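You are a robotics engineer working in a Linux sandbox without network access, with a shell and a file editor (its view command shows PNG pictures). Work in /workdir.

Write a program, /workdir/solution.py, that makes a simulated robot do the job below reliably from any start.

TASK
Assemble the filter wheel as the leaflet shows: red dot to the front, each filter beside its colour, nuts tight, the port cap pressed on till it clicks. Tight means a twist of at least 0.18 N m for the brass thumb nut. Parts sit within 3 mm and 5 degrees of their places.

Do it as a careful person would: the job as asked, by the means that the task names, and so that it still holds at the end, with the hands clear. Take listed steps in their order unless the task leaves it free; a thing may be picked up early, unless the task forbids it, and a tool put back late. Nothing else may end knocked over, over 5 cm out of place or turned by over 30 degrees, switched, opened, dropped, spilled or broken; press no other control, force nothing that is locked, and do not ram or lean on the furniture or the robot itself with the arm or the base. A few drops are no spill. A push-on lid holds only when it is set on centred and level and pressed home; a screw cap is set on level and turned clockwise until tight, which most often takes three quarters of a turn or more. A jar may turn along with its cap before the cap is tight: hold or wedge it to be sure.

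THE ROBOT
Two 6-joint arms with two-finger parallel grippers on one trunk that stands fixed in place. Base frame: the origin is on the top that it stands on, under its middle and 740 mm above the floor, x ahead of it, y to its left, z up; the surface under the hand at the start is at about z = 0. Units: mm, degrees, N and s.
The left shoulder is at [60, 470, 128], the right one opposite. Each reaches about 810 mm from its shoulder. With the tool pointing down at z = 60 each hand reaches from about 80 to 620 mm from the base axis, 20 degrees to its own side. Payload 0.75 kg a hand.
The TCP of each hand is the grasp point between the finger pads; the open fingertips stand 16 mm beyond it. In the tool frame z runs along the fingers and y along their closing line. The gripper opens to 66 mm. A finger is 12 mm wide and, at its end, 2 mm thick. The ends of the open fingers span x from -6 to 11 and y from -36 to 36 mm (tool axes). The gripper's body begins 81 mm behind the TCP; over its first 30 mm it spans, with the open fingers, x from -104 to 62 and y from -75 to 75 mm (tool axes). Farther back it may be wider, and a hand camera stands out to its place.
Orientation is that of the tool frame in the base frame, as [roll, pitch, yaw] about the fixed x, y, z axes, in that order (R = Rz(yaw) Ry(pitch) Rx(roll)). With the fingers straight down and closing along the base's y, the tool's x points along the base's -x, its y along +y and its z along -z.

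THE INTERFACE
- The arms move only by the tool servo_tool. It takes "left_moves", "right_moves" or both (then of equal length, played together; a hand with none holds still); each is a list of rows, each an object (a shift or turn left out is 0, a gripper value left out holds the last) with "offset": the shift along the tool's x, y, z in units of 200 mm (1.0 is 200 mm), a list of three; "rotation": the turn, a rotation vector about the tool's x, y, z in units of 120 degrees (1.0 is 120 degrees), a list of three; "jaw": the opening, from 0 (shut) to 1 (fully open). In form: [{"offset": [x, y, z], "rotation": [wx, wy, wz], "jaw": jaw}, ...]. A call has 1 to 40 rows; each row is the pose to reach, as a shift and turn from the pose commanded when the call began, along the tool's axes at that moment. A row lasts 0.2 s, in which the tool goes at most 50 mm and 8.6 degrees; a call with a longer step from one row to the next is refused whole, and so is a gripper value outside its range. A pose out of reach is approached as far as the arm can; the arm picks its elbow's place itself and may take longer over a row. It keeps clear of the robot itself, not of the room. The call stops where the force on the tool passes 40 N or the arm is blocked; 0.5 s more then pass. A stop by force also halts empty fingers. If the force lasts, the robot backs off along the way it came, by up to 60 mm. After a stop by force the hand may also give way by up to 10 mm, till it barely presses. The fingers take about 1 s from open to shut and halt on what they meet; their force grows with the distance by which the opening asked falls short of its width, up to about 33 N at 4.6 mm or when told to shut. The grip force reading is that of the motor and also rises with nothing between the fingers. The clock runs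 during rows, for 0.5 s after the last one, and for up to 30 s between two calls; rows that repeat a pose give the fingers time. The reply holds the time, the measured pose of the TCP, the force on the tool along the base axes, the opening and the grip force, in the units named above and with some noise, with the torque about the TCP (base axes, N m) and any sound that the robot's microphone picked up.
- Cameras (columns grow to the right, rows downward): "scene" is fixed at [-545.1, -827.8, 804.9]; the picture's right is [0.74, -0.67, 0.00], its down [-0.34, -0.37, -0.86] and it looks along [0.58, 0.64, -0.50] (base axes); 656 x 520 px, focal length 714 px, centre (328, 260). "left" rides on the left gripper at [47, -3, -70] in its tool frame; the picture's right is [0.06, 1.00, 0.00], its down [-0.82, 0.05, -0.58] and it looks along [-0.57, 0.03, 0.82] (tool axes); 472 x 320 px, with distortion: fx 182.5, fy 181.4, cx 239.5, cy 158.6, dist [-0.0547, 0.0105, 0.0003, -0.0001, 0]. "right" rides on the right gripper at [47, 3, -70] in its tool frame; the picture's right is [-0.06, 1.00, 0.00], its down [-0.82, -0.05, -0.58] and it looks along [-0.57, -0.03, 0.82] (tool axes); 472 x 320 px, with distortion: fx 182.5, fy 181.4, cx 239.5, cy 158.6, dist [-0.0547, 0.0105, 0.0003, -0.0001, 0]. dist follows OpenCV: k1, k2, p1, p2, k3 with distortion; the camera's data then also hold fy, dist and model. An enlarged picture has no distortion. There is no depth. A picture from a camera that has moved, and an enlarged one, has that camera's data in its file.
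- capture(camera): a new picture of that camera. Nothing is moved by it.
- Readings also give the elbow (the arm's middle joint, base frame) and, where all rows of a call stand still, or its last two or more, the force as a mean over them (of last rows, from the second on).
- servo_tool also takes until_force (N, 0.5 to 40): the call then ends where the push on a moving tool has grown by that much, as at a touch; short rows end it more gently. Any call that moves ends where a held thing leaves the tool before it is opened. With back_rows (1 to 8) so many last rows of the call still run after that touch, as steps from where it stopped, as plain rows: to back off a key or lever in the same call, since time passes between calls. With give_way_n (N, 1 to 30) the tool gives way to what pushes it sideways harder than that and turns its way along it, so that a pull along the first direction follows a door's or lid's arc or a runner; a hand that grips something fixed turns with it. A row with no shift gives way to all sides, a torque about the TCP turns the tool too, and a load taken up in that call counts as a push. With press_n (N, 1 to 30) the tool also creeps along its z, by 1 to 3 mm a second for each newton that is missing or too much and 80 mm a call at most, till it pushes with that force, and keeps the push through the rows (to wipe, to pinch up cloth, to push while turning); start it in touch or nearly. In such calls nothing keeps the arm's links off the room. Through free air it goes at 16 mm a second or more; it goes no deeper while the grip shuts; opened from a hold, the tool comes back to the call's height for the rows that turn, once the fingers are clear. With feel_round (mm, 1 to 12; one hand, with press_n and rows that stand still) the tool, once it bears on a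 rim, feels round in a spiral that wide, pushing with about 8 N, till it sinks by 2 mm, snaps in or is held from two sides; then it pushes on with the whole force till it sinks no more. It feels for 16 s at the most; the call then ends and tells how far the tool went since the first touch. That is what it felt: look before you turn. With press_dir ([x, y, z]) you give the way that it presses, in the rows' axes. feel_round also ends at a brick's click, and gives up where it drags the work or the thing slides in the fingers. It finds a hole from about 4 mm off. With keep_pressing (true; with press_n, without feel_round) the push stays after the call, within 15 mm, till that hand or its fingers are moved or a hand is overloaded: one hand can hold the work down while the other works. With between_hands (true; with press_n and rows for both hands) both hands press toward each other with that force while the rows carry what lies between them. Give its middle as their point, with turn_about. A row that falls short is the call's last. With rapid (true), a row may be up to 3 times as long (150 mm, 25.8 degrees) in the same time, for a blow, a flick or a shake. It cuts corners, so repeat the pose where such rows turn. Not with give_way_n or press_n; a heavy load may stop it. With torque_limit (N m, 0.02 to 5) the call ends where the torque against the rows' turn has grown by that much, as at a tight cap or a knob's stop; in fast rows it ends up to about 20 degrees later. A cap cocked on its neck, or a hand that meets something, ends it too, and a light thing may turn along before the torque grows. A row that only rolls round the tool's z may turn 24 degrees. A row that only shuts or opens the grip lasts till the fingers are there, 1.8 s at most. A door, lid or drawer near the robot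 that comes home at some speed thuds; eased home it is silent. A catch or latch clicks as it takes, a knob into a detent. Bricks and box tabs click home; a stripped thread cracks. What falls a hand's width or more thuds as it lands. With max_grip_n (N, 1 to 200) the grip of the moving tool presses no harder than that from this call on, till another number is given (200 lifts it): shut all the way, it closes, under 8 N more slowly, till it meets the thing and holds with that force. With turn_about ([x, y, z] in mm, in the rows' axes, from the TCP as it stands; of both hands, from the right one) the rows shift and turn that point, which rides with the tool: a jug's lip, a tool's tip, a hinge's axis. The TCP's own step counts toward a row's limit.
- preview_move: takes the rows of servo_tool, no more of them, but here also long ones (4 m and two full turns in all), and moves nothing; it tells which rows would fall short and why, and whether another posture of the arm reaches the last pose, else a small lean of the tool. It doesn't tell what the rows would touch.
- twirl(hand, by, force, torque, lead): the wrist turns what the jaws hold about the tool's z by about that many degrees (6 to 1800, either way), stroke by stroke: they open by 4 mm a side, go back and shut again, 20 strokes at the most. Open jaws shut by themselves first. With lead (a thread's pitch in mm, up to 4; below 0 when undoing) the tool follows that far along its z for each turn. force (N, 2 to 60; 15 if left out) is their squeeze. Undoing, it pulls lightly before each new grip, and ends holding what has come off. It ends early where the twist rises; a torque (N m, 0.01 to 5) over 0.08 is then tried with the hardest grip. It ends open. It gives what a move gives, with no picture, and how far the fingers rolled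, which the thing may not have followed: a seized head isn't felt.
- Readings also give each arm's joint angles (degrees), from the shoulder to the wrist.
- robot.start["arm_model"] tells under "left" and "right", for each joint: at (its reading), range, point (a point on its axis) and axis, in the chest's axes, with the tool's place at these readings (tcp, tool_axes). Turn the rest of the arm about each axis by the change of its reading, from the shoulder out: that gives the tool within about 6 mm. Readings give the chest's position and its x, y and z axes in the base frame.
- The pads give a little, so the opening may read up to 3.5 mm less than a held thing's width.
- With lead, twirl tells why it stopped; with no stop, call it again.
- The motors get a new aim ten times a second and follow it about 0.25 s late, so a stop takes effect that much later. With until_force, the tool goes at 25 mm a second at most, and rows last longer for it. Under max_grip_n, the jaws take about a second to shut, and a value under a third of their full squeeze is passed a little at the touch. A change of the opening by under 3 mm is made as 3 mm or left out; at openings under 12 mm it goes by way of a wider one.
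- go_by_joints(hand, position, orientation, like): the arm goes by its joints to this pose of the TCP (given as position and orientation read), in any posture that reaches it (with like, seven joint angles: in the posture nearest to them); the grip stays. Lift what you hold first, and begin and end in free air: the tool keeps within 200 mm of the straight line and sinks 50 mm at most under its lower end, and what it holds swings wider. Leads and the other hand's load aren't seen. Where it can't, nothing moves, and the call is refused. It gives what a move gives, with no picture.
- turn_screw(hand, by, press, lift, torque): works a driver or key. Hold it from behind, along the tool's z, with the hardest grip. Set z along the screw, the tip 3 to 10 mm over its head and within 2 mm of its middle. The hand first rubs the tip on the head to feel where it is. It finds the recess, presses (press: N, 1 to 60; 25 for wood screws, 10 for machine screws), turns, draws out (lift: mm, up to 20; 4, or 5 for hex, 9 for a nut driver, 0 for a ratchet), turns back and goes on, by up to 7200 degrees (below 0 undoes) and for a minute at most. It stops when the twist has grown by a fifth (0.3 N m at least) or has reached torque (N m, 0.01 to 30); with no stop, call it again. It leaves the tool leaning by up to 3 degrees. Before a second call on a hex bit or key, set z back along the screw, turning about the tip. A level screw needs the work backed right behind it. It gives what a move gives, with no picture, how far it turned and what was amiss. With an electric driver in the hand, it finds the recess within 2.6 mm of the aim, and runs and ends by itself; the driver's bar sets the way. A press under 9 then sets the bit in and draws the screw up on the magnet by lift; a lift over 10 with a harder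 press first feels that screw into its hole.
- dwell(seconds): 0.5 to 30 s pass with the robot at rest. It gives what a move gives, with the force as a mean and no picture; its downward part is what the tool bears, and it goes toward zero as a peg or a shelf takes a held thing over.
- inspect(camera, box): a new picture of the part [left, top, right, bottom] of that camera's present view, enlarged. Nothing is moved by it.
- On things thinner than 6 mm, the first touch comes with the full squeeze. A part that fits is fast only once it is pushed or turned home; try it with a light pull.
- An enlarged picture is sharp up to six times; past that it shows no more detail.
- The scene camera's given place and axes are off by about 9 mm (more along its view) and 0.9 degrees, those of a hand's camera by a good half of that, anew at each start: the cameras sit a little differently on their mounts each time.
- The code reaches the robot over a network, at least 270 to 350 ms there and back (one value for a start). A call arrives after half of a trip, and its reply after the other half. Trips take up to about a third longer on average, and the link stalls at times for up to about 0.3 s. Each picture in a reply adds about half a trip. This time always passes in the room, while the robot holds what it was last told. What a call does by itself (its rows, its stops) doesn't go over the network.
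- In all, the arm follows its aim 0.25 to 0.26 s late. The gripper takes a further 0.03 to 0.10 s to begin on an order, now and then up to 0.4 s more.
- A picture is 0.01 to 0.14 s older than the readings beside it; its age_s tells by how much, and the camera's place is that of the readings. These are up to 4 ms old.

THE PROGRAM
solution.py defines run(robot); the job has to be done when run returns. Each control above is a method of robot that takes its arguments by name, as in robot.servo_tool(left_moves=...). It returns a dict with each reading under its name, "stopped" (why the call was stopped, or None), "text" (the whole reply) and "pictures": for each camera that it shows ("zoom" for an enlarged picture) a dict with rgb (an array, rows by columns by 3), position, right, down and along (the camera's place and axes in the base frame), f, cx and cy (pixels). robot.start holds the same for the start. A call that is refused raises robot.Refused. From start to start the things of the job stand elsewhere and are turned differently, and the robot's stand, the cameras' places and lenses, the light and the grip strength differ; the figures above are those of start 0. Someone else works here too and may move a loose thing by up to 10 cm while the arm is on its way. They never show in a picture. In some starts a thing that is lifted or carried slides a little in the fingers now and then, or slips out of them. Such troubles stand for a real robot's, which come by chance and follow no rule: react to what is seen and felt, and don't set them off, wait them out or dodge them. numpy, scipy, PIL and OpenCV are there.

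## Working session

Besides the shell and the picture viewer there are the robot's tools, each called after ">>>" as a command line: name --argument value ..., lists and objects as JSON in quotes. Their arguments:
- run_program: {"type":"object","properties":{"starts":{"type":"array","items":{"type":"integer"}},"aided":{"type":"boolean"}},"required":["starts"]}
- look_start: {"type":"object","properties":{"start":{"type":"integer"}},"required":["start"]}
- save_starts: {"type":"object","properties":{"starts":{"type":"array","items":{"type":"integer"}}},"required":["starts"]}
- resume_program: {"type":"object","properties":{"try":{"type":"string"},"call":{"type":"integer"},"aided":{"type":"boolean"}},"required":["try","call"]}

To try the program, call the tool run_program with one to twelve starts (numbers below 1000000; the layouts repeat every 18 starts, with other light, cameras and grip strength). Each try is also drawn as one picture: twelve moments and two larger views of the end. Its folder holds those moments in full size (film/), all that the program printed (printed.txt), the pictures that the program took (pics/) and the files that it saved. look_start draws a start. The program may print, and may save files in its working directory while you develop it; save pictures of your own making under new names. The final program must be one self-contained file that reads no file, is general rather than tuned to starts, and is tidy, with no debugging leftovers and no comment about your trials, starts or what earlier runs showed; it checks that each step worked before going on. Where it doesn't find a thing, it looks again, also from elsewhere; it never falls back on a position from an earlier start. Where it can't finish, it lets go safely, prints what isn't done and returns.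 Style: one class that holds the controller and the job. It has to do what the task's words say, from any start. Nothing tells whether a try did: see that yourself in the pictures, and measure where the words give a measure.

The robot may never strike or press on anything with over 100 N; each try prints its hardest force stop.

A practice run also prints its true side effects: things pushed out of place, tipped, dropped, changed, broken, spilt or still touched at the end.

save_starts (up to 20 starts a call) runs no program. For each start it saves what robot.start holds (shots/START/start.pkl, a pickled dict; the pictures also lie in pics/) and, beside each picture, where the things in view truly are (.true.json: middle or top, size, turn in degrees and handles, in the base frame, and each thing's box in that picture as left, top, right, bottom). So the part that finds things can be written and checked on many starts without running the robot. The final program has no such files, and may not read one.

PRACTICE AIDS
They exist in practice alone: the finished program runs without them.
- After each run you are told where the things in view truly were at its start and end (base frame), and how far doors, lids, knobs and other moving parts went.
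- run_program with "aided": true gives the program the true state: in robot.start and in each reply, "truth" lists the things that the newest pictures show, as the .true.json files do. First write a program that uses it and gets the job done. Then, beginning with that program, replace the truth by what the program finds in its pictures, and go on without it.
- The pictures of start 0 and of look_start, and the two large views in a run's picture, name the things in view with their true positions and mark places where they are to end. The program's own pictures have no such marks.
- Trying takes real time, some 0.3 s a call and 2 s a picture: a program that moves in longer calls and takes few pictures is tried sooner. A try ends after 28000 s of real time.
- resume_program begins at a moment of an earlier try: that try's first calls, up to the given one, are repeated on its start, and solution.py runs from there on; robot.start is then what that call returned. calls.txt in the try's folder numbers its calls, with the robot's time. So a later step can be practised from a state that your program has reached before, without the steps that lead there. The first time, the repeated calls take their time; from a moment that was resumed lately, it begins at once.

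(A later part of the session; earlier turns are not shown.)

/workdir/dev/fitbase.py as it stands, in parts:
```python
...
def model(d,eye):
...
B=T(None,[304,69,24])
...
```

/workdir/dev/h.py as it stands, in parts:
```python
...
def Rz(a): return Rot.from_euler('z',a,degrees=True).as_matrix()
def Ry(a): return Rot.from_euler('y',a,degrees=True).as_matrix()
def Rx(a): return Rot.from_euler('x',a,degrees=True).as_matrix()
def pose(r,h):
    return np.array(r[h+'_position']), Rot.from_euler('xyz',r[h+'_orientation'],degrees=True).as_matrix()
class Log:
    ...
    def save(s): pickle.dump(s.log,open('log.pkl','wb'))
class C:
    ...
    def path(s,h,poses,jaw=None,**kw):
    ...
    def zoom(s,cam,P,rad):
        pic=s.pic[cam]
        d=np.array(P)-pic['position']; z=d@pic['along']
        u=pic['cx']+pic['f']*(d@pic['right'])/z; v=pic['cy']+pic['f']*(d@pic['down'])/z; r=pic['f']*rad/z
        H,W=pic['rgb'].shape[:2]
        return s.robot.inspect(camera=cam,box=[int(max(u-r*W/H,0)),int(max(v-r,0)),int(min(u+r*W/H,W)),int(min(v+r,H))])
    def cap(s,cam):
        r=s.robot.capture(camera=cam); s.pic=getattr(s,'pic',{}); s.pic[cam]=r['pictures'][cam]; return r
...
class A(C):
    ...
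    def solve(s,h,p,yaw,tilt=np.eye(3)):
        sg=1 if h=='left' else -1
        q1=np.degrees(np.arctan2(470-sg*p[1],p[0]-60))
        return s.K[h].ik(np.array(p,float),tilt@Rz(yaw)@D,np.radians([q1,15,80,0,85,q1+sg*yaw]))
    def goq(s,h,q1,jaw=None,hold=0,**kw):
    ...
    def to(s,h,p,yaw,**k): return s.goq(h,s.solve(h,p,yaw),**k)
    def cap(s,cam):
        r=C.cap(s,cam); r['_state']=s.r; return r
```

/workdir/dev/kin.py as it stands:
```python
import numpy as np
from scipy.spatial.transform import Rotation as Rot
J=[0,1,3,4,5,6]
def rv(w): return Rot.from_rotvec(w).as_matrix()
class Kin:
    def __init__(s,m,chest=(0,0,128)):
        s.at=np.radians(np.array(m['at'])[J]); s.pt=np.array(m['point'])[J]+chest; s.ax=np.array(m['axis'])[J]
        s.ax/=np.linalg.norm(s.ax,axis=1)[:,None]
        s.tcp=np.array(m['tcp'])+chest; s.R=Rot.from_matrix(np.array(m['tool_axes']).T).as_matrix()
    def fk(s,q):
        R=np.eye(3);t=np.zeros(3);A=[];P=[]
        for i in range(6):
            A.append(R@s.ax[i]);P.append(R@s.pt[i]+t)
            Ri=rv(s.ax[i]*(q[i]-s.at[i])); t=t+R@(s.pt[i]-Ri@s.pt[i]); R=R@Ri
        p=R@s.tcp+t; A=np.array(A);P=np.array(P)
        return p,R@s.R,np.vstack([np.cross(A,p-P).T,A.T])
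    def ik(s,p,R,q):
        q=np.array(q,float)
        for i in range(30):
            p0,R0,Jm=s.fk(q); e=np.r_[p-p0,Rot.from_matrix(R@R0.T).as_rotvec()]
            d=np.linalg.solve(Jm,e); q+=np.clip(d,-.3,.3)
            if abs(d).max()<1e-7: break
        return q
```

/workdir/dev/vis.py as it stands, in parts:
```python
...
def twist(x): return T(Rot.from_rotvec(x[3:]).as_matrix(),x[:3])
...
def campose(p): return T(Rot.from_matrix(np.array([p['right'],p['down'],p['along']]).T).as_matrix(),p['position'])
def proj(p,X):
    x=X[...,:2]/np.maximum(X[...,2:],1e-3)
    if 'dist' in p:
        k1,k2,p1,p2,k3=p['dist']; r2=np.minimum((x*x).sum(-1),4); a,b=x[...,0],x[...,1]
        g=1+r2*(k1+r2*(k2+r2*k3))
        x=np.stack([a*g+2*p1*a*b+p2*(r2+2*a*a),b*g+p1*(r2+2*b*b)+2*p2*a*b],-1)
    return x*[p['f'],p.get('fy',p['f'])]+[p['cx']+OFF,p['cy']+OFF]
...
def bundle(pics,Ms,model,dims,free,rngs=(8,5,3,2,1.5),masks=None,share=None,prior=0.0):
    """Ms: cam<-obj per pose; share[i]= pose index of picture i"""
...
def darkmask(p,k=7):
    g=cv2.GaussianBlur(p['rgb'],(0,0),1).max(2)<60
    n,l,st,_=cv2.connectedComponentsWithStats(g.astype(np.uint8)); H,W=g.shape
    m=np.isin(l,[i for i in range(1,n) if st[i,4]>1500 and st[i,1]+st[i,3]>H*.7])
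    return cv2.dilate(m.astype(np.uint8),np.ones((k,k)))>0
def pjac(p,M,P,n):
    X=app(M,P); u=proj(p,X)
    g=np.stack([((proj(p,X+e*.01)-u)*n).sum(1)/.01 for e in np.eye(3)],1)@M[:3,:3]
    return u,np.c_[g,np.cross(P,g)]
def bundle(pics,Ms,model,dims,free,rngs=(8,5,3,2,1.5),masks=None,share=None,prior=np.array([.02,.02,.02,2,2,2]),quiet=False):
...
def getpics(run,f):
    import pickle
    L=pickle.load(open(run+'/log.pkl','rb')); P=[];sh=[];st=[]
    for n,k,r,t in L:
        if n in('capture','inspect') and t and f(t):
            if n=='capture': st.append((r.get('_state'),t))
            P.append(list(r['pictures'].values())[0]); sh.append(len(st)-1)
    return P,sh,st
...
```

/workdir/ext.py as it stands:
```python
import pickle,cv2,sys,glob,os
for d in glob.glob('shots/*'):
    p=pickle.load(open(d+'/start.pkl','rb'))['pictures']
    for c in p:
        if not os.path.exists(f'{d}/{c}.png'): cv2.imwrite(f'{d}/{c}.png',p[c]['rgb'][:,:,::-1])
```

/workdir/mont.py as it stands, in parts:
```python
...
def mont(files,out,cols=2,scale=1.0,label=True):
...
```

```bash
cd /workdir; python3 ext.py; cat > dev/colors.py <<'E'
import sys; sys.path[:0]=['dev','.']
from vis import *; import json,pickle,glob,collections; from mont import mont
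np.set_printoptions(precision=2,suppress=True,linewidth=200)
S=collections.defaultdict(list); crops=collections.defaultdict(list)
for s in range(54):
    d=pickle.load(open(f'shots/{s}/start.pkl','rb'))
    for c,p in d['pictures'].items():
        img=p['rgb']; H,W=img.shape[:2]
        for t in json.load(open(f'shots/{s}/pics/000_{c}.true.json'))['things']:
            if 'box' not in t or not any(k in t['name'] for k in ('cell','nut','cap','bush')): continue
            l,tp,r,b=t['box']
            if l<12 or tp<12 or r>W-12 or b>H-12 or r-l<10 or b-tp<10: continue
            u,v=(l+r)//2,(tp+b)//2; w=max(2,int(min(r-l,b-tp)*.3))
            bg=np.median(img[max(v-30,0):v+30,max(u-30,0):u+30].reshape(-1,3),0)
            if bg.min()<90: continue
            col=np.median(img[v-w:v+w+1,u-w:u+w+1].reshape(-1,3),0)/bg
            hsv=cv2.cvtColor(col.astype(np.float32)[None,None],cv2.COLOR_RGB2HSV)[0,0]
            if hsv[0]>320: hsv[0]-=360
            S[t['name']].append(hsv); k=max(r-l,b-tp)
            if u-k>0 and v-k>0: crops[t['name']].append(cv2.resize(img[v-k:v+k,u-k:u+k,::-1],(56,56),interpolation=cv2.INTER_CUBIC))
for k,v in S.items(): print(k,len(v),*[np.percentile(np.array(v)[:,i],[1,10,50,90,99]) for i in range(3)])
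mont([im for k,v in crops.items() for im in v[::max(1,len(v)//30)][:30]],'/tmp/a.png',30)
E
python3 dev/colors.py; python3 - <<'E'
import json
for s in (1,19,37,9,27,12,30,6,24):
  T={}
  for c in ['scene','left','right']:
    for t in json.load(open(f'/workdir/shots/{s}/pics/000_{c}.true.json'))['things']: T[t['name']]=t['centre'][:2]+[t['yaw']]
  print(s,[(k[:9],v) for k,v in T.items() if k in('pocket wheel','filter wheel leaflet','red filter cell')])
E
```

```text
red filter cell 106 [-0.31  0.41  1.25  2.04  2.71] [0.38 0.59 0.68 0.74 0.84] [0.79 0.84 0.9  0.99 1.04]
orange filter cell 98 [18.81 20.57 22.24 23.7  28.13] [0.6  0.65 0.76 0.8  0.86] [0.91 0.96 1.02 1.1  1.2 ]
yellow filter cell 98 [40.99 47.44 48.66 49.98 51.64] [0.57 0.66 0.74 0.79 0.83] [0.96 1.   1.06 1.17 1.91]
green filter cell 121 [123.9  130.33 132.44 134.03 139.43] [0.13 0.49 0.58 0.62 0.75] [0.52 0.62 0.71 0.81 1.17]
teal filter cell 96 [181.28 184.01 185.13 185.96 186.37] [0.49 0.55 0.65 0.71 0.84] [0.5  0.7  0.77 0.87 1.04]
blue filter cell 100 [220.7  225.97 227.97 229.06 229.76] [0.57 0.61 0.65 0.7  0.71] [0.67 0.82 0.91 0.99 1.1 ]
purple filter cell 93 [262.65 264.02 265.28 268.05 271.41] [0.47 0.5  0.56 0.61 0.7 ] [0.64 0.74 0.83 0.93 1.1 ]
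grey filter cell 105 [-30.57  35.41 240.   292.71 312.35] [0.   0.01 0.02 0.04 0.12] [0.43 0.45 0.52 0.58 0.77]
brass thumb nut 326 [34.14 37.91 39.33 41.41 58.21] [0.09 0.58 0.61 0.65 0.67] [0.66 0.82 0.92 1.16 1.55]
port cap 107 [0.53 0.89 1.29 1.76 2.51] [0.62 0.64 0.7  0.73 0.75] [1.04 1.1  1.13 1.16 1.3 ]
thrust bush 89 [-31.6    3.25  39.22 246.83 318.36] [0.   0.01 0.02 0.04 0.12] [0.54 0.78 0.95 1.08 1.63]
1 [('pocket wh', [248.0, -110.0, 132.0]), ('red filte', [389.0, -86.0, -80.0]), ('filter wh', [602.0, 64.0, -91.0])]
19 [('pocket wh', [248.0, -110.0, 132.0]), ('red filte', [389.0, -86.0, -80.0]), ('filter wh', [602.0, 64.0, -91.0])]
37 [('pocket wh', [248.0, -110.0, 132.0]), ('red filte', [389.0, -86.0, -80.0]), ('filter wh', [602.0, 64.0, -91.0])]
9 [('pocket wh', [219.0, -314.0, -51.0]), ('red filte', [188.0, -190.0, -37.0])]
27 [('pocket wh', [219.0, -314.0, -51.0]), ('red filte', [188.0, -190.0, -37.0])]
12 [('pocket wh', [206.0, -218.0, -168.0]), ('red filte', [523.0, -455.0, 67.0])]
30 [('pocket wh', [206.0, -218.0, -168.0]), ('red filte', [523.0, -455.0, 67.0])]
6 [('pocket wh', [289.0, -253.0, -165.0]), ('red filte', [446.0, -291.0, -171.0])]
24 [('pocket wh', [290.0, -253.0, -165.0]), ('red filte', [446.0, -291.0, -171.0])]
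```

View /tmp/a.png

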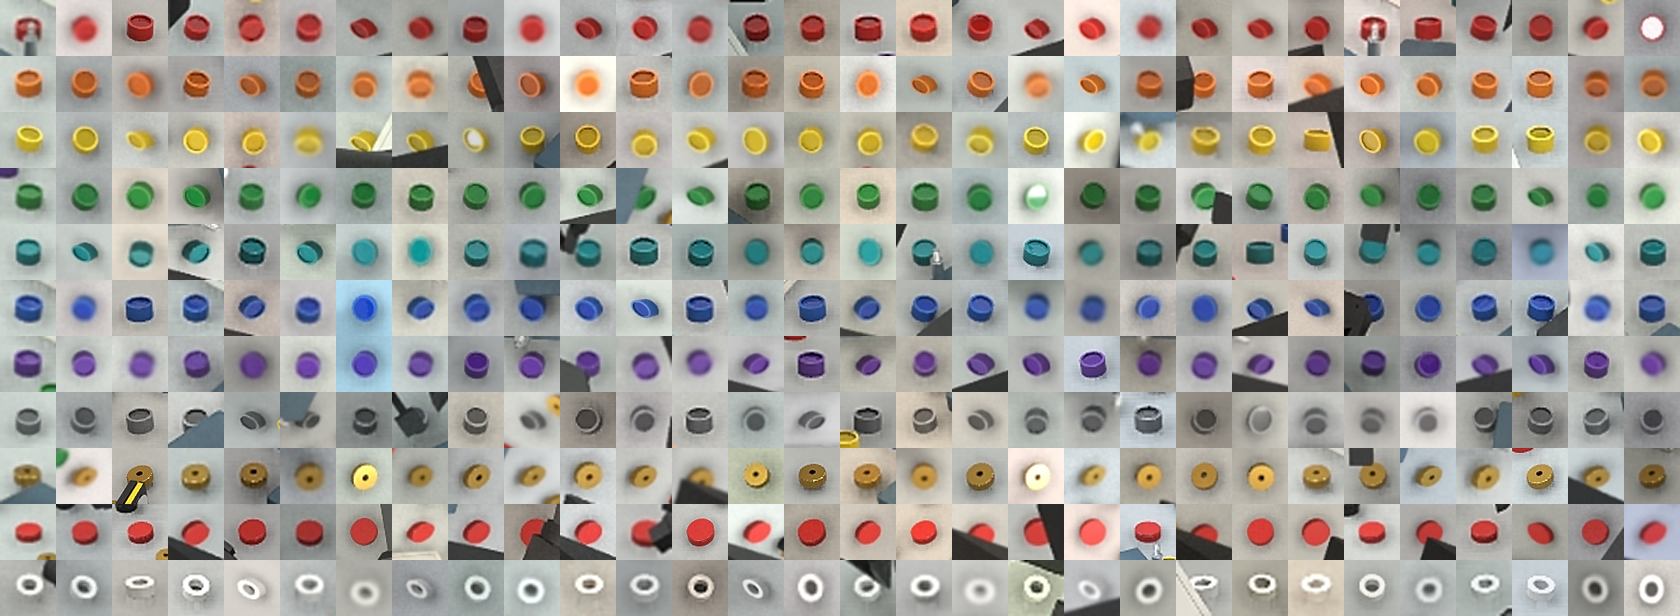

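```bash
cd /workdir; cat > solution.py <<'E'
import sys; sys.path.insert(0,'/workdir/dev')
from h import *
import cv2
def findbase(p):
    xs,ys=np.arange(100,500,4.),np.arange(-350,350,4.); X,Y=np.meshgrid(xs,ys,indexing='ij')
    d=np.stack([X,Y,24+0*X],-1)-p['position']; z=d@p['along']
    im=cv2.remap(p['rgb'],(p['cx']+p['f']*(d@p['right'])/z).astype('f4'),(p['cy']+p['f']*(d@p['down'])/z).astype('f4'),1).astype('f4')
    im/=np.percentile(im.reshape(-1,3),70,axis=0); hsv=cv2.cvtColor(im,cv2.COLOR_RGB2HSV)
    m=((abs(hsv[...,0]-205)<15)&(hsv[...,1]>.2)&(hsv[...,2]<.8)).astype('f4'); s=cv2.blur(cv2.blur(m,(38,38)),(9,9))
    i,j=np.unravel_index(s.argmax(),s.shape); return np.array([xs[i],ys[j],24])
def run(robot):
    c=A(robot); rs=np.random.RandomState(1)
    try:
        c.to('right',[250,-430,200],0); c.to('left',[250,430,200],0)
        c.robot.tag=('scene',); B=findbase(c.cap('scene')['pictures']['scene']); print(B); c.zoom('scene',B,120)
        for h,sg in (('left',1),('right',-1)):
            n=0
            while n<22:
                near=n<10
                p=np.r_[B[:2]+rs.uniform(-1,1,2)*(70 if near else 300),rs.uniform(110,150) if near else rs.uniform(95,220)]
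                if not(170<p[0]<400) or sg*p[1]<-200 or sg*p[1]>380 or np.linalg.norm(p+[0,0,72]-[60,470*sg,0])>595: 
                    if rs.rand()<.002: n+=1
                    continue
                yaw=np.degrees(np.arctan2(B[1]-p[1],B[0]-p[0]))+rs.uniform(-10,10); yaw=(yaw+sg*60+180)%360-180-sg*60
                q=c.solve(h,p,yaw,Rx(rs.uniform(-6,6))@Ry(rs.uniform(-6,6)))
                if abs(q[5])>2.9 or q[2]<.35: continue
                n+=1; c.robot.tag=('cal',h,n); jaw=1 if n%4 else .7
                c.goq(h,q,jaw=jaw,hold=3); c.cap(h); c.zoom(h,B,100)
            c.to(h,[250,sg*250,130],0)
            for jaw in (1,.66,.33):
                c.robot.tag=('jaw',h); c.to(h,[200,sg*250,130],0,jaw=jaw,hold=5); c.cap(h); c.robot.inspect(camera=h,box=[140,100,340,236])
            c.to(h,[250,sg*430,200],0,jaw=1)
    finally: c.robot.save()
E
```

```text
(no output)
```

>>> run_program --starts '[22,31]'

```text
start 22: the program ran to its end; ended at 221 s after 162 calls; force stops 0; side effects: none; picture: runs/010_start22/film.png
truly, at the start (base frame, mm): thrust bush middle [400.0, -164.0, 5.0], turned 132.0 degrees; pocket wheel middle [225.0, -92.0, 11.0], turned -43.0 degrees; red filter cell middle [442.0, -46.0, 8.0], turned 81.0 degrees; orange filter cell middle [339.0, -367.0, 8.0], turned 153.0 degrees; yellow filter cell middle [121.0, -221.0, 8.0], turned -130.0 degrees; green filter cell middle [355.0, -42.0, 8.0], turned 26.0 degrees; teal filter cell middle [369.0, -264.0, 8.0], turned 15.0 degrees; blue filter cell middle [201.0, -248.0, 8.0], turned -100.0 degrees; purple filter cell middle [169.0, 29.0, 8.0], turned 88.0 degrees; grey filter cell middle [371.0, 167.0, 8.0], turned 161.0 degrees; clear wheel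 cover middle [235.0, 269.0, 13.0], turned -92.0 degrees; brass thumb nut middle [425.0, 167.0, 7.0], turned -38.0 degrees; brass thumb nut middle [358.0, 293.0, 7.0], turned -61.0 degrees; brass thumb nut middle [454.0, 349.0, 7.0], turned -116.0 degrees; port cap middle [369.0, 360.0, 6.0], turned -59.0 degrees; filter wheel leaflet middle [599.0, 75.0, 133.0], turned -90.0 degrees
truly, at the end (base frame, mm): thrust bush middle [400.0, -164.0, 5.0], turned 132.0 degrees; pocket wheel middle [225.0, -92.0, 11.0], turned -43.0 degrees; red filter cell middle [442.0, -46.0, 8.0], turned 81.0 degrees; orange filter cell middle [339.0, -367.0, 8.0], turned 153.0 degrees; yellow filter cell middle [121.0, -221.0, 8.0], turned -130.0 degrees; green filter cell middle [355.0, -42.0, 8.0], turned 26.0 degrees; teal filter cell middle [369.0, -264.0, 8.0], turned 15.0 degrees; blue filter cell middle [201.0, -248.0, 8.0], turned -100.0 degrees; purple filter cell middle [169.0, 29.0, 8.0], turned 88.0 degrees; grey filter cell middle [371.0, 167.0, 8.0], turned 161.0 degrees; clear wheel cover middle [235.0, 269.0, 13.0], turned -92.0 degrees; brass thumb nut middle [425.0, 167.0, 7.0], turned -38.0 degrees; brass thumb nut middle [358.0, 293.0, 7.0], turned -61.0 degrees; port cap middle [369.0, 360.0, 6.0], turned -59.0 degrees; screen clip middle [225.0, 420.0, 13.0], turned -90.0 degrees; diode laser head middle [224.0, 505.0, 21.0], turned -90.0 degrees
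[280. 106.  24.]

start 31: the program ran to its end; ended at 191 s after 138 calls; force stops 0; side effects: none; picture: runs/010_start31/film.png
truly, at the start (base frame, mm): thrust bush middle [451.0, -287.0, 5.0], turned 159.0 degrees; pocket wheel middle [241.0, -302.0, 11.0], turned -120.0 degrees; red filter cell middle [392.0, -445.0, 8.0], turned 102.0 degrees; orange filter cell middle [380.0, -306.0, 8.0], turned 43.0 degrees; yellow filter cell middle [410.0, -82.0, 8.0], turned -158.0 degrees; green filter cell middle [297.0, -498.0, 8.0], turned -4.0 degrees; teal filter cell middle [483.0, -342.0, 8.0], turned 168.0 degrees; blue filter cell middle [424.0, -221.0, 8.0], turned 156.0 degrees; purple filter cell middle [171.0, -113.0, 8.0], turned -49.0 degrees; grey filter cell middle [372.0, 77.0, 8.0], turned 104.0 degrees; clear wheel cover middle [205.0, 83.0, 13.0], turned 81.0 degrees; brass thumb nut middle [351.0, 4.0, 7.0], turned -27.0 degrees; brass thumb nut middle [350.0, 126.0, 7.0], turned -77.0 degrees; brass thumb nut middle [404.0, 145.0, 7.0], turned -109.0 degrees; port cap middle [424.0, 3.0, 6.0], turned 82.0 degrees; beam splitter head middle [310.0, 225.0, 21.0], turned -90.0 degrees
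truly, at the end (base frame, mm): thrust bush middle [451.0, -287.0, 5.0], turned 159.0 degrees; pocket wheel middle [241.0, -302.0, 11.0], turned -120.0 degrees; red filter cell middle [392.0, -445.0, 8.0], turned 102.0 degrees; orange filter cell middle [380.0, -306.0, 8.0], turned 43.0 degrees; yellow filter cell middle [410.0, -82.0, 8.0], turned -158.0 degrees; green filter cell middle [297.0, -498.0, 8.0], turned -4.0 degrees; teal filter cell middle [483.0, -342.0, 8.0], turned 168.0 degrees; blue filter cell middle [424.0, -221.0, 8.0], turned 156.0 degrees; purple filter cell middle [171.0, -113.0, 8.0], turned -49.0 degrees; grey filter cell middle [372.0, 77.0, 8.0], turned 104.0 degrees; clear wheel cover middle [205.0, 83.0, 13.0], turned 81.0 degrees; brass thumb nut middle [351.0, 4.0, 7.0], turned -27.0 degrees; brass thumb nut middle [350.0, 126.0, 7.0], turned -77.0 degrees; brass thumb nut middle [404.0, 145.0, 7.0], turned -109.0 degrees; port cap middle [424.0, 3.0, 6.0], turned 82.0 degrees; diode laser head middle [224.0, 305.0, 21.0], turned -90.0 degrees
[ 292. -138.   24.]
```

```bash
cd /workdir; ls -d runs/* | tail -2; for R in $(ls -d runs/* | tail -2); do cat $R/printed.txt | head -5; python3 - <<E
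import pickle,collections,numpy as np
L=pickle.load(open('$R/log.pkl','rb')); t=collections.defaultdict(list)
for n,k,r,_ in L[1:]: t[n].append(r['_real'])
print({k:(len(v),round(np.mean(v),2)) for k,v in t.items()})
for n,k,r,_ in L[-8:]:
    if n=='inspect': print(k,{a:r['pictures']['zoom'][a] for a in ('f','cx','cy')},r['pictures']['zoom']['rgb'].shape)
    if n=='capture': print(k,{a:r['pictures']['right'][a] for a in ('f','fy','cx','cy','dist')})
E
done
```

```text
runs/010_start22
runs/010_start31
[280. 106.  24.]
{'servo_tool': (60, np.float64(1.97)), 'capture': (51, np.float64(0.85)), 'inspect': (51, np.float64(0.8))}
{'camera': 'right', 'box': [140, 100, 340, 236]} {'f': 415.5, 'cx': 234.6, 'cy': 137.0} (319, 472, 3)
{'camera': 'right'} {'f': 182.5, 'fy': 181.4, 'cx': 239.5, 'cy': 158.6, 'dist': array([-0.0547,  0.0105,  0.0003, -0.0001,  0.    ])}
{'camera': 'right', 'box': [140, 100, 340, 236]} {'f': 415.5, 'cx': 234.6, 'cy': 137.0} (319, 472, 3)
{'camera': 'right'} {'f': 182.5, 'fy': 181.4, 'cx': 239.5, 'cy': 158.6, 'dist': array([-0.0547,  0.0105,  0.0003, -0.0001,  0.    ])}
{'camera': 'right', 'box': [140, 100, 340, 236]} {'f': 415.5, 'cx': 234.6, 'cy': 137.0} (319, 472, 3)
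[ 292. -138.   24.]
{'servo_tool': (54, np.float64(1.95)), 'capture': (42, np.float64(0.81)), 'inspect': (42, np.float64(0.72))}
{'camera': 'right', 'box': [140, 100, 340, 236]} {'f': 415.5, 'cx': 234.6, 'cy': 137.0} (319, 472, 3)
{'camera': 'right'} {'f': 182.5, 'fy': 181.4, 'cx': 239.5, 'cy': 158.6, 'dist': array([-0.0547,  0.0105,  0.0003, -0.0001,  0.    ])}
{'camera': 'right', 'box': [140, 100, 340, 236]} {'f': 415.5, 'cx': 234.6, 'cy': 137.0} (319, 472, 3)
{'camera': 'right'} {'f': 182.5, 'fy': 181.4, 'cx': 239.5, 'cy': 158.6, 'dist': array([-0.0547,  0.0105,  0.0003, -0.0001,  0.    ])}
{'camera': 'right', 'box': [140, 100, 340, 236]} {'f': 415.5, 'cx': 234.6, 'cy': 137.0} (319, 472, 3)
```

```bash
cd /workdir; cat > dev/cal.py <<'E'
import sys; sys.path[:0]=['dev','.']
from fitbase import *
d1={'xf': -75.7, 'xb': 79.5, 'hy': 75.55, 'ez': -1.93, 'pr': 14.1, 'pi': 10.21, 'px': -42.1, 'pz': 1.26, 't0': -72.9, 't1': -61.4, 'tw': 6.66, 'fx': -62, 'fy': 62, 'bx': 67.9, 'r': 5.96, 'sr': 2.98, 'tr': 1.92, 'h1': 34.91, 'h2': 49.65, 'ar': 5.9, 'at': 4.55, 'ah': 32.4}
def sweep(p,C,B,lim,st,yaws):
    E,v=model(d1,(inv(B)@C)[:3,3]); E=E[v][::2]; H,W=p['rgb'].shape[:2]
    g=cv2.GaussianBlur(p['rgb'].astype(np.float32),(0,0),1.5*max(1,p['f']/300)); gx=cv2.Sobel(g,-1,1,0); gy=cv2.Sobel(g,-1,0,1); best=(-1,)
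    a=np.arange(-lim,lim+.1,st); G=np.stack(np.meshgrid(a,a,[0]),-1).reshape(-1,1,3)
    for y in yaws:
        M=inv(C)@B@T(Rz(y)); X=app(M,E[:,:3]); t=proj(p,X+.1*E[:,3:]@M[:3,:3].T)-proj(p,X); t/=np.linalg.norm(t,axis=1)[:,None]
        u=proj(p,app(M,E[:,:3]+G)).round().astype(int).clip(0,[W-1,H-1])
        sc=np.minimum(np.linalg.norm(gx[u[...,1],u[...,0]]*t[:,1:]-gy[u[...,1],u[...,0]]*t[:,:1],axis=-1),60).sum(1); i=sc.argmax()
        if sc[i]>best[0]: best=(sc[i],M@T(None,G[i,0]))
    return best[1]
def info(p,M,ob):
    q,n,ok,eye=ob; u,Jp=pjac(p,M,model(d1,eye)[0][ok,:3],n[ok]); r=((q[ok]-u)*n[ok]).sum(1); w=1/(1+(r/.4)**2)
    return Jp.T@(Jp*w[:,None]),(abs(r)<.7).sum()/max(1,len(r)),len(r)
out={}
for run,B0 in (('runs/010_start22',[280,106,24]),('runs/010_start31',[292,-138,24])):
  L=pickle.load(open(run+'/log.pkl','rb')); r0=L[0][2]
  for h in ('left','right'):
    K=Kin(r0['arm_model'][h]); X=inv(T(*pose(r0,h)[::-1]))@campose(r0['pictures'][h])
    P,sh,st=getpics(run,lambda t:t[:2]==('cal',h)); Q=[]
    for i,s in enumerate(st):
        F=campose(P[2*i])@inv(X); Q.append(K.ik(F[:3,3],F[:3,:3],np.radians(np.array(s[0][h+'_joint angles'])[J])))
    def cam(x,q): p,R,_=K.fk(q+np.radians(x[3:9])); return T(R,p)@X@twist(x[9:15]*[1,1,1,.01745,.01745,.01745])
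    def base(x): return T(Rz(x[2]),B0+np.r_[x[:2],0])
    x=np.zeros(15); res=[]
    for rnd in range(2):
      res=[]
      for i,q in enumerate(Q):
        pp=P[2*i:2*i+2]; mk=[darkmask(p) for p in pp]
        M=sweep(pp[0],cam(x,q),base(x),*((39,3,range(-12,13,3)) if rnd==0 else (6,1.5,[0])))
        M,_,_=bundle(pp[:1],[M],model,d1,[],masks=mk,rngs=(6,4,3) if rnd==0 else (3,),quiet=True,prior=np.array([.1,.1,.1,20,20,20]))
        Mf,_,obf=bundle(pp[:1],M,model,d1,[],masks=mk,rngs=(2,1.5),quiet=True)
        M,_,ob=bundle(pp[1:],M,model,d1,[],masks=mk[1:],rngs=(3,2,1.5),quiet=True)
        res.append((q,M[0],*info(pp[1],M[0],ob[0]),Mf[0],*info(pp[0],Mf[0],obf[0])))
      def f(x): return np.r_[np.concatenate([log(inv(inv(cam(x,r[0]))@base(x))@r[1])*[1,1,1,150,150,150] for r in res if r[3]>.6]),x*.05]
      x=least_squares(f,x,loss='cauchy').x
    print(run,h,x,'\n',np.array([r[3] for r in res]))
    out[run,h]=(K,X,B0,x,res)
pickle.dump(out,open('/tmp/cal.pkl','wb'))
E
time python3 dev/cal.py; cat > dev/cal2.py <<'E'
import sys; sys.path[:0]=['dev','.']
from fitbase import *
out=pickle.load(open('/tmp/cal.pkl','rb'))
def torque(K,q):
    p,R,Jm=K.fk(q); A=Jm[3:].T; 
    Rr=np.eye(3);t=np.zeros(3);P=[]
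    from kin import rv
    for i in range(6):
        P.append(Rr@K.pt[i]+t); Ri=rv(K.ax[i]*(q[i]-K.at[i])); t=t+Rr@(K.pt[i]-Ri@K.pt[i]); Rr=Rr@Ri
    ms=[(1,.7,P[1]*.2+P[2]*.8),(2,.6,P[2]*.6+P[4]*.4),(3,.4,P[4]),(5,.8,p-120*R[:,2])]
    return np.array([sum(m*A[i]@np.cross(c-P[i],[0,0,-9.81e-3]) for j,m,c in ms if j>=i) for i in range(6)])
for mode in ('const','comp','comp+scale','full'):
 print(mode)
 for key,(K,X,B0,x0,res) in out.items():
    res=[r for r in res if r[3]>.6]; tq=[torque(K,r[0]) for r in res]; ix=5 if mode=='full' else 1
    W=[np.linalg.cholesky(np.linalg.inv(np.linalg.inv(r[ix+1]/1.**2+np.eye(6)*1e-3)+np.diag([.1,.1,.1,1e-3,1e-3,1e-3])**2)).T for r in res]
    def f(x,raw=False):
        o=[]
        for r,t,w in zip(res,tq,W):
            dq=x[3:9]+(t*[0,x[15],x[16],x[17],x[17],0] if mode!='const' else 0)
            p,R,_=K.fk(r[0]+np.radians(dq)); C=T(R,p)@X@twist(x[9:15]*[1,1,1,.01745,.01745,.01745]); M=r[ix].copy()
            if mode in('comp+scale','full'): M[:3,3]*=1+x[18]/100
            e=log(inv(T(Rz(x[2]),B0+np.r_[x[:2],0]))@C@M); o.append(e*[1,1,1,57.3,57.3,57.3] if raw else w@e)
        return np.array(o) if raw else np.r_[np.ravel(o),x*np.r_[[.05]*3,[.3]*6,[.2]*3,[1.5]*3,[1]*3,.3]]
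    s=least_squares(f,np.r_[x0,0,0,0,0],loss='soft_l1'); e=f(s.x,True)
    print(key[0][-2:],key[1],len(res),round(s.cost,1),s.x[:3],s.x[3:9],s.x[9:15],s.x[15:],'\n     rms',np.median(abs(e),0)*1.48)
E
python3 dev/cal2.py
```

```text
runs/010_start22 left [  5.92 -36.12  -1.86   2.8    0.4   -0.19  -2.88   1.99  -1.23   2.8   -6.25 -12.19   0.16   0.7   -0.97] 
 [0.83 0.95 0.96 0.99 0.95 0.94 0.96 0.94 0.97 0.94 0.84 0.69 0.94 0.93 0.65 0.94 0.94 0.92 0.91 0.96 0.94 0.94]
runs/010_start22 right [ -3.03 -14.3    3.59   3.37   0.41  -0.36   1.01  -1.39  -2.2   -2.41  -0.17  -1.75   0.13   0.27  -0.09] 
 [0.91 0.94 0.95 0.96 0.92 0.96 0.94 0.93 0.92 0.94 0.9  0.92 0.95 0.91 0.93 0.93 0.89 0.9  0.9  0.92 0.93 0.94]
runs/010_start31 left [-1.72  5.58 -1.56  1.33 -0.15  0.29  1.01 -1.07 -0.82  3.19 -1.08 -0.05  0.12  0.86 -1.54] 
 [0.94 0.92 0.93 0.95 0.93 0.93 0.95 0.93 0.9  0.93 0.93 0.96 0.94]
runs/010_start31 right [ 8.58 20.73  1.75  0.91  0.15  0.22  1.66 -1.59  2.17  2.56 -2.61  4.31  0.13 -0.31 -0.09] 
 [0.89 0.89 0.9  0.91 0.9  0.89 0.93 0.88 0.9  0.91 0.9  0.89 0.9  0.88 0.89 0.84 0.89 0.89 0.93 0.85 0.9  0.88]
const
22 left 22 88.2 [ 19.77 -28.09   0.16] [ 0.8   0.41 -0.23 -2.87  2.04 -0.05] [  4.01  -6.35 -12.     0.16   0.01  -0.05] [0. 0. 0. 0.] 
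     rms [0.11 0.19 0.17 0.08 0.12 0.04]
22 right 22 33.6 [  2.99 -16.81   2.95] [ 2.73  0.4  -0.33  1.06 -1.4  -2.39] [-2.1  -0.11 -1.83  0.15  0.15  0.04] [0. 0. 0. 0.] 
     rms [0.22 0.16 0.17 0.06 0.08 0.04]
31 left 13 10.2 [ 1.16  6.56 -1.31] [ 1.05 -0.13  0.27  1.   -1.08  0.83] [ 4.54 -0.94 -0.02  0.14 -0.1  -0.17] [0. 0. 0. 0.] 
     rms [0.12 0.14 0.12 0.05 0.05 0.03]
31 right 22 79.0 [12.54 18.14  1.  ] [ 0.18  0.17  0.24  1.8  -1.64  2.23] [ 2.49 -2.39  4.12  0.17 -0.25 -0.12] [0. 0. 0. 0.] 
     rms [0.14 0.29 0.2  0.17 0.32 0.06]
comp
22 left 22 76.2 [ 19.65 -27.78   0.18] [ 0.8   0.23 -0.51 -2.86  2.2  -0.04] [  3.95  -7.05 -11.11   0.15   0.02  -0.04] [0.01 0.05 0.95 0.  ] 
     rms [0.11 0.16 0.12 0.12 0.13 0.05]
22 right 22 31.1 [  2.98 -16.76   2.97] [ 2.72  0.42 -0.36  1.07 -1.32 -2.42] [-2.11 -0.45 -1.37  0.15  0.13  0.03] [-0.   -0.01  0.43  0.  ] 
     rms [0.2  0.12 0.15 0.08 0.06 0.04]
31 left 13 9.3 [ 1.28  6.16 -1.32] [ 1.05  0.1  -0.07  1.   -1.06  0.82] [ 4.47 -0.72 -0.26  0.11 -0.09 -0.16] [-0.01  0.06 -0.09  0.  ] 
     rms [0.14 0.11 0.12 0.06 0.05 0.04]
31 right 22 75.0 [12.27 17.71  0.97] [ 0.18 -0.06 -0.21  1.81 -1.56  2.25] [ 2.57 -2.8   4.56  0.17 -0.26 -0.12] [0.02 0.12 0.45 0.  ] 
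     rms [0.17 0.25 0.28 0.16 0.32 0.06]
comp+scale
22 left 22 74.7 [ 19.83 -28.2    0.16] [ 0.81  0.31 -0.52 -2.87  2.29 -0.06] [  3.96  -7.24 -11.32   0.15   0.02  -0.04] [0.01 0.02 1.01 0.23] 
     rms [0.14 0.18 0.14 0.11 0.12 0.05]
22 right 22 31.0 [  2.98 -16.76   2.97] [ 2.72  0.42 -0.38  1.07 -1.31 -2.42] [-2.11 -0.46 -1.32  0.15  0.13  0.03] [-0.   -0.01  0.43 -0.02] 
     rms [0.2  0.13 0.15 0.08 0.06 0.04]
31 left 13 9.3 [ 1.28  6.15 -1.32] [ 1.05  0.1  -0.09  1.   -1.05  0.82] [ 4.47 -0.71 -0.22  0.11 -0.09 -0.16] [-0.01  0.06 -0.08 -0.02] 
     rms [0.15 0.12 0.12 0.06 0.05 0.04]
31 right 22 74.9 [12.26 17.7   0.97] [ 0.17 -0.06 -0.23  1.81 -1.56  2.25] [ 2.58 -2.77  4.61  0.17 -0.27 -0.12] [ 0.02  0.13  0.45 -0.05] 
     rms [0.18 0.25 0.28 0.16 0.32 0.06]
full
22 left 22 47.7 [ 19.8  -28.08   0.14] [ 0.81  0.3  -0.56 -2.88  2.23 -0.05] [  4.09  -7.02 -12.39   0.13   0.    -0.06] [0.01 0.05 0.8  0.54] 
     rms [0.11 0.26 0.34 0.12 0.12 0.06]
22 right 22 19.3 [  2.92 -16.98   2.98] [ 2.71  0.44 -0.16  1.07 -1.29 -2.41] [-2.12 -0.82 -1.34  0.09  0.16  0.05] [-0.01 -0.06  0.48 -0.01] 
     rms [0.12 0.27 0.26 0.08 0.09 0.09]
31 left 13 7.9 [ 1.16  6.38 -1.33] [ 1.03  0.11  0.31  1.01 -0.99  0.86] [ 4.23 -1.01 -0.57  0.04 -0.11 -0.18] [-0.02 -0.04 -0.09  0.12] 
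     rms [0.16 0.37 0.2  0.07 0.11 0.08]
31 right 22 39.7 [11.94 17.35  0.82] [ 0.17 -0.19 -0.68  1.83 -1.61  2.37] [ 2.74 -2.88  4.59  0.13 -0.25 -0.12] [ 0.03  0.27  0.44 -0.11] 
     rms [0.25 0.34 0.35 0.2  0.34 0.08]
real	0m35.566s
user	0m33.668s
sys	0m1.381s
```

```bash
cd /workdir; ls; ls dev runs; cat dev/h.py; cat dev/kin.py
```

```text
dev
ext.py
mont.py
pics
runs
shots
solution.py
start0
dev:
__pycache__
cal.py
cal2.py
colors.py
fitbase.py
fitfing.py
fitfing2.py
fitparts.py
h.py
kin.py
play.py
play2.py
vis.py

runs:
002_start1
003_start1
004_start1
005_start1
006_start1
007_start1
010_start22
010_start31
import numpy as np, pickle, time
from scipy.spatial.transform import Rotation as Rot
D=np.diag([-1.,1,-1])
def Rz(a): return Rot.from_euler('z',a,degrees=True).as_matrix()
def Ry(a): return Rot.from_euler('y',a,degrees=True).as_matrix()
def Rx(a): return Rot.from_euler('x',a,degrees=True).as_matrix()
def pose(r,h):
    return np.array(r[h+'_position']), Rot.from_euler('xyz',r[h+'_orientation'],degrees=True).as_matrix()
class Log:
    def __init__(s,robot):
        s._r=robot; s.start=robot.start; s.Refused=robot.Refused; s.log=[('start',{},robot.start,None)]; s.tag=None
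    def __getattr__(s,n):
        f=getattr(s._r,n)
        def g(**k):
            t=time.time(); r=f(**k); r['_real']=time.time()-t; s.log.append((n,k,r,s.tag)); return r
        return g
    def save(s): pickle.dump(s.log,open('log.pkl','wb'))
class C:
    def __init__(s,robot):
        s.robot=Log(robot); s.r=robot.start
        s.cmd={h:pose(s.r,h) for h in ('left','right')}
    def path(s,h,poses,jaw=None,**kw):
        p0,R0=s.cmd[h]; rows=[]
        for p,R in poses:
            d=R0.T@(np.array(p)-p0); w=Rot.from_matrix(R0.T@R).as_rotvec(degrees=True)
            rows.append(dict(offset=[float(x) for x in d/200],rotation=[float(x) for x in w/120]))
            if jaw is not None: rows[-1]['jaw']=jaw
        s.r=s.robot.servo_tool(**{h+'_moves':rows},**kw)
        s.cmd[h]=(np.array(poses[-1][0],float),poses[-1][1]); s.r['_cmd']=s.cmd[h]
        return s.r
    def go(s,h,p,R=None,jaw=None,hold=0,step=40,**kw):
        p0,R0=s.cmd[h]; p=np.array(p,float)
        if R is None: R=R0
        w=Rot.from_matrix(R0.T@R).as_rotvec(degrees=True)
        n=int(max(np.ceil(np.linalg.norm(p-p0)/step),np.ceil(np.linalg.norm(w)/8),1))
        P=[(p0+(p-p0)*(i+1)/n,R0@Rot.from_rotvec(w*(i+1)/n,degrees=True).as_matrix()) for i in range(n)]
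        return s.path(h,P+[P[-1]]*hold,jaw,**kw)
    def err(s,h):
        p,R=pose(s.r,h); pc,Rc=s.cmd[h]
        return np.round(p-pc,1),np.round(Rot.from_matrix(R@Rc.T).as_rotvec(degrees=True),1)
    def zoom(s,cam,P,rad):
        pic=s.pic[cam]
        d=np.array(P)-pic['position']; z=d@pic['along']
        u=pic['cx']+pic['f']*(d@pic['right'])/z; v=pic['cy']+pic['f']*(d@pic['down'])/z; r=pic['f']*rad/z
        H,W=pic['rgb'].shape[:2]
        return s.robot.inspect(camera=cam,box=[int(max(u-r*W/H,0)),int(max(v-r,0)),int(min(u+r*W/H,W)),int(min(v+r,H))])
    def cap(s,cam):
        r=s.robot.capture(camera=cam); s.pic=getattr(s,'pic',{}); s.pic[cam]=r['pictures'][cam]; return r
from kin import Kin,J
class A(C):
    def __init__(s,robot):
        C.__init__(s,robot); s.K={h:Kin(robot.start['arm_model'][h]) for h in s.cmd}; s.qc={h:s.q(h) for h in s.cmd}
    def q(s,h): return s.K[h].ik(*pose(s.r,h),np.radians(np.array(s.r[h+'_joint angles'])[J]))
    def solve(s,h,p,yaw,tilt=np.eye(3)):
        sg=1 if h=='left' else -1
        q1=np.degrees(np.arctan2(470-sg*p[1],p[0]-60))
        return s.K[h].ik(np.array(p,float),tilt@Rz(yaw)@D,np.radians([q1,15,80,0,85,q1+sg*yaw]))
    def goq(s,h,q1,jaw=None,hold=0,**kw):
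        K=s.K[h]; q0=s.qc[h]; p0,R0,_=K.fk(q0); p1,R1,_=K.fk(q1)
        n=1
        while True:
            P=[(p0+(p1-p0)*i/n,K.fk(q0+(q1-q0)*i/n)[1]) for i in range(n+1)]
            if np.linalg.norm(p1-p0)/n<40 and max(Rot.from_matrix(a[1].T@b[1]).magnitude() for a,b in zip(P,P[1:]))<np.radians(8): break
            n+=1
        P=P[1:]+[P[-1]]*hold
        for i in range(0,len(P),20): s.path(h,P[i:i+20],jaw,**kw)
        s.qc[h]=np.array(q1); s.r['_qc']=s.qc[h].copy()
        if 'out of reach' in s.r['text'] or s.r['stopped']: print('!!',s.r['text'][-400:],s.r['stopped'])
        return s.r
    def to(s,h,p,yaw,**k): return s.goq(h,s.solve(h,p,yaw),**k)
    def cap(s,cam):
        r=C.cap(s,cam); r['_state']=s.r; return r
import numpy as np
from scipy.spatial.transform import Rotation as Rot
J=[0,1,3,4,5,6]
def rv(w): return Rot.from_rotvec(w).as_matrix()
class Kin:
    def __init__(s,m,chest=(0,0,128)):
        s.at=np.radians(np.array(m['at'])[J]); s.pt=np.array(m['point'])[J]+chest; s.ax=np.array(m['axis'])[J]
        s.ax/=np.linalg.norm(s.ax,axis=1)[:,None]
        s.tcp=np.array(m['tcp'])+chest; s.R=Rot.from_matrix(np.array(m['tool_axes']).T).as_matrix()
    def fk(s,q):
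        R=np.eye(3);t=np.zeros(3);A=[];P=[]
        for i in range(6):
            A.append(R@s.ax[i]);P.append(R@s.pt[i]+t)
            Ri=rv(s.ax[i]*(q[i]-s.at[i])); t=t+R@(s.pt[i]-Ri@s.pt[i]); R=R@Ri
        p=R@s.tcp+t; A=np.array(A);P=np.array(P)
        return p,R@s.R,np.vstack([np.cross(A,p-P).T,A.T])
    def ik(s,p,R,q):
        q=np.array(q,float)
        for i in range(30):
            p0,R0,Jm=s.fk(q); e=np.r_[p-p0,Rot.from_matrix(R@R0.T).as_rotvec()]
            d=np.linalg.solve(Jm,e); q+=np.clip(d,-.3,.3)
            if abs(d).max()<1e-7: break
        return q
```

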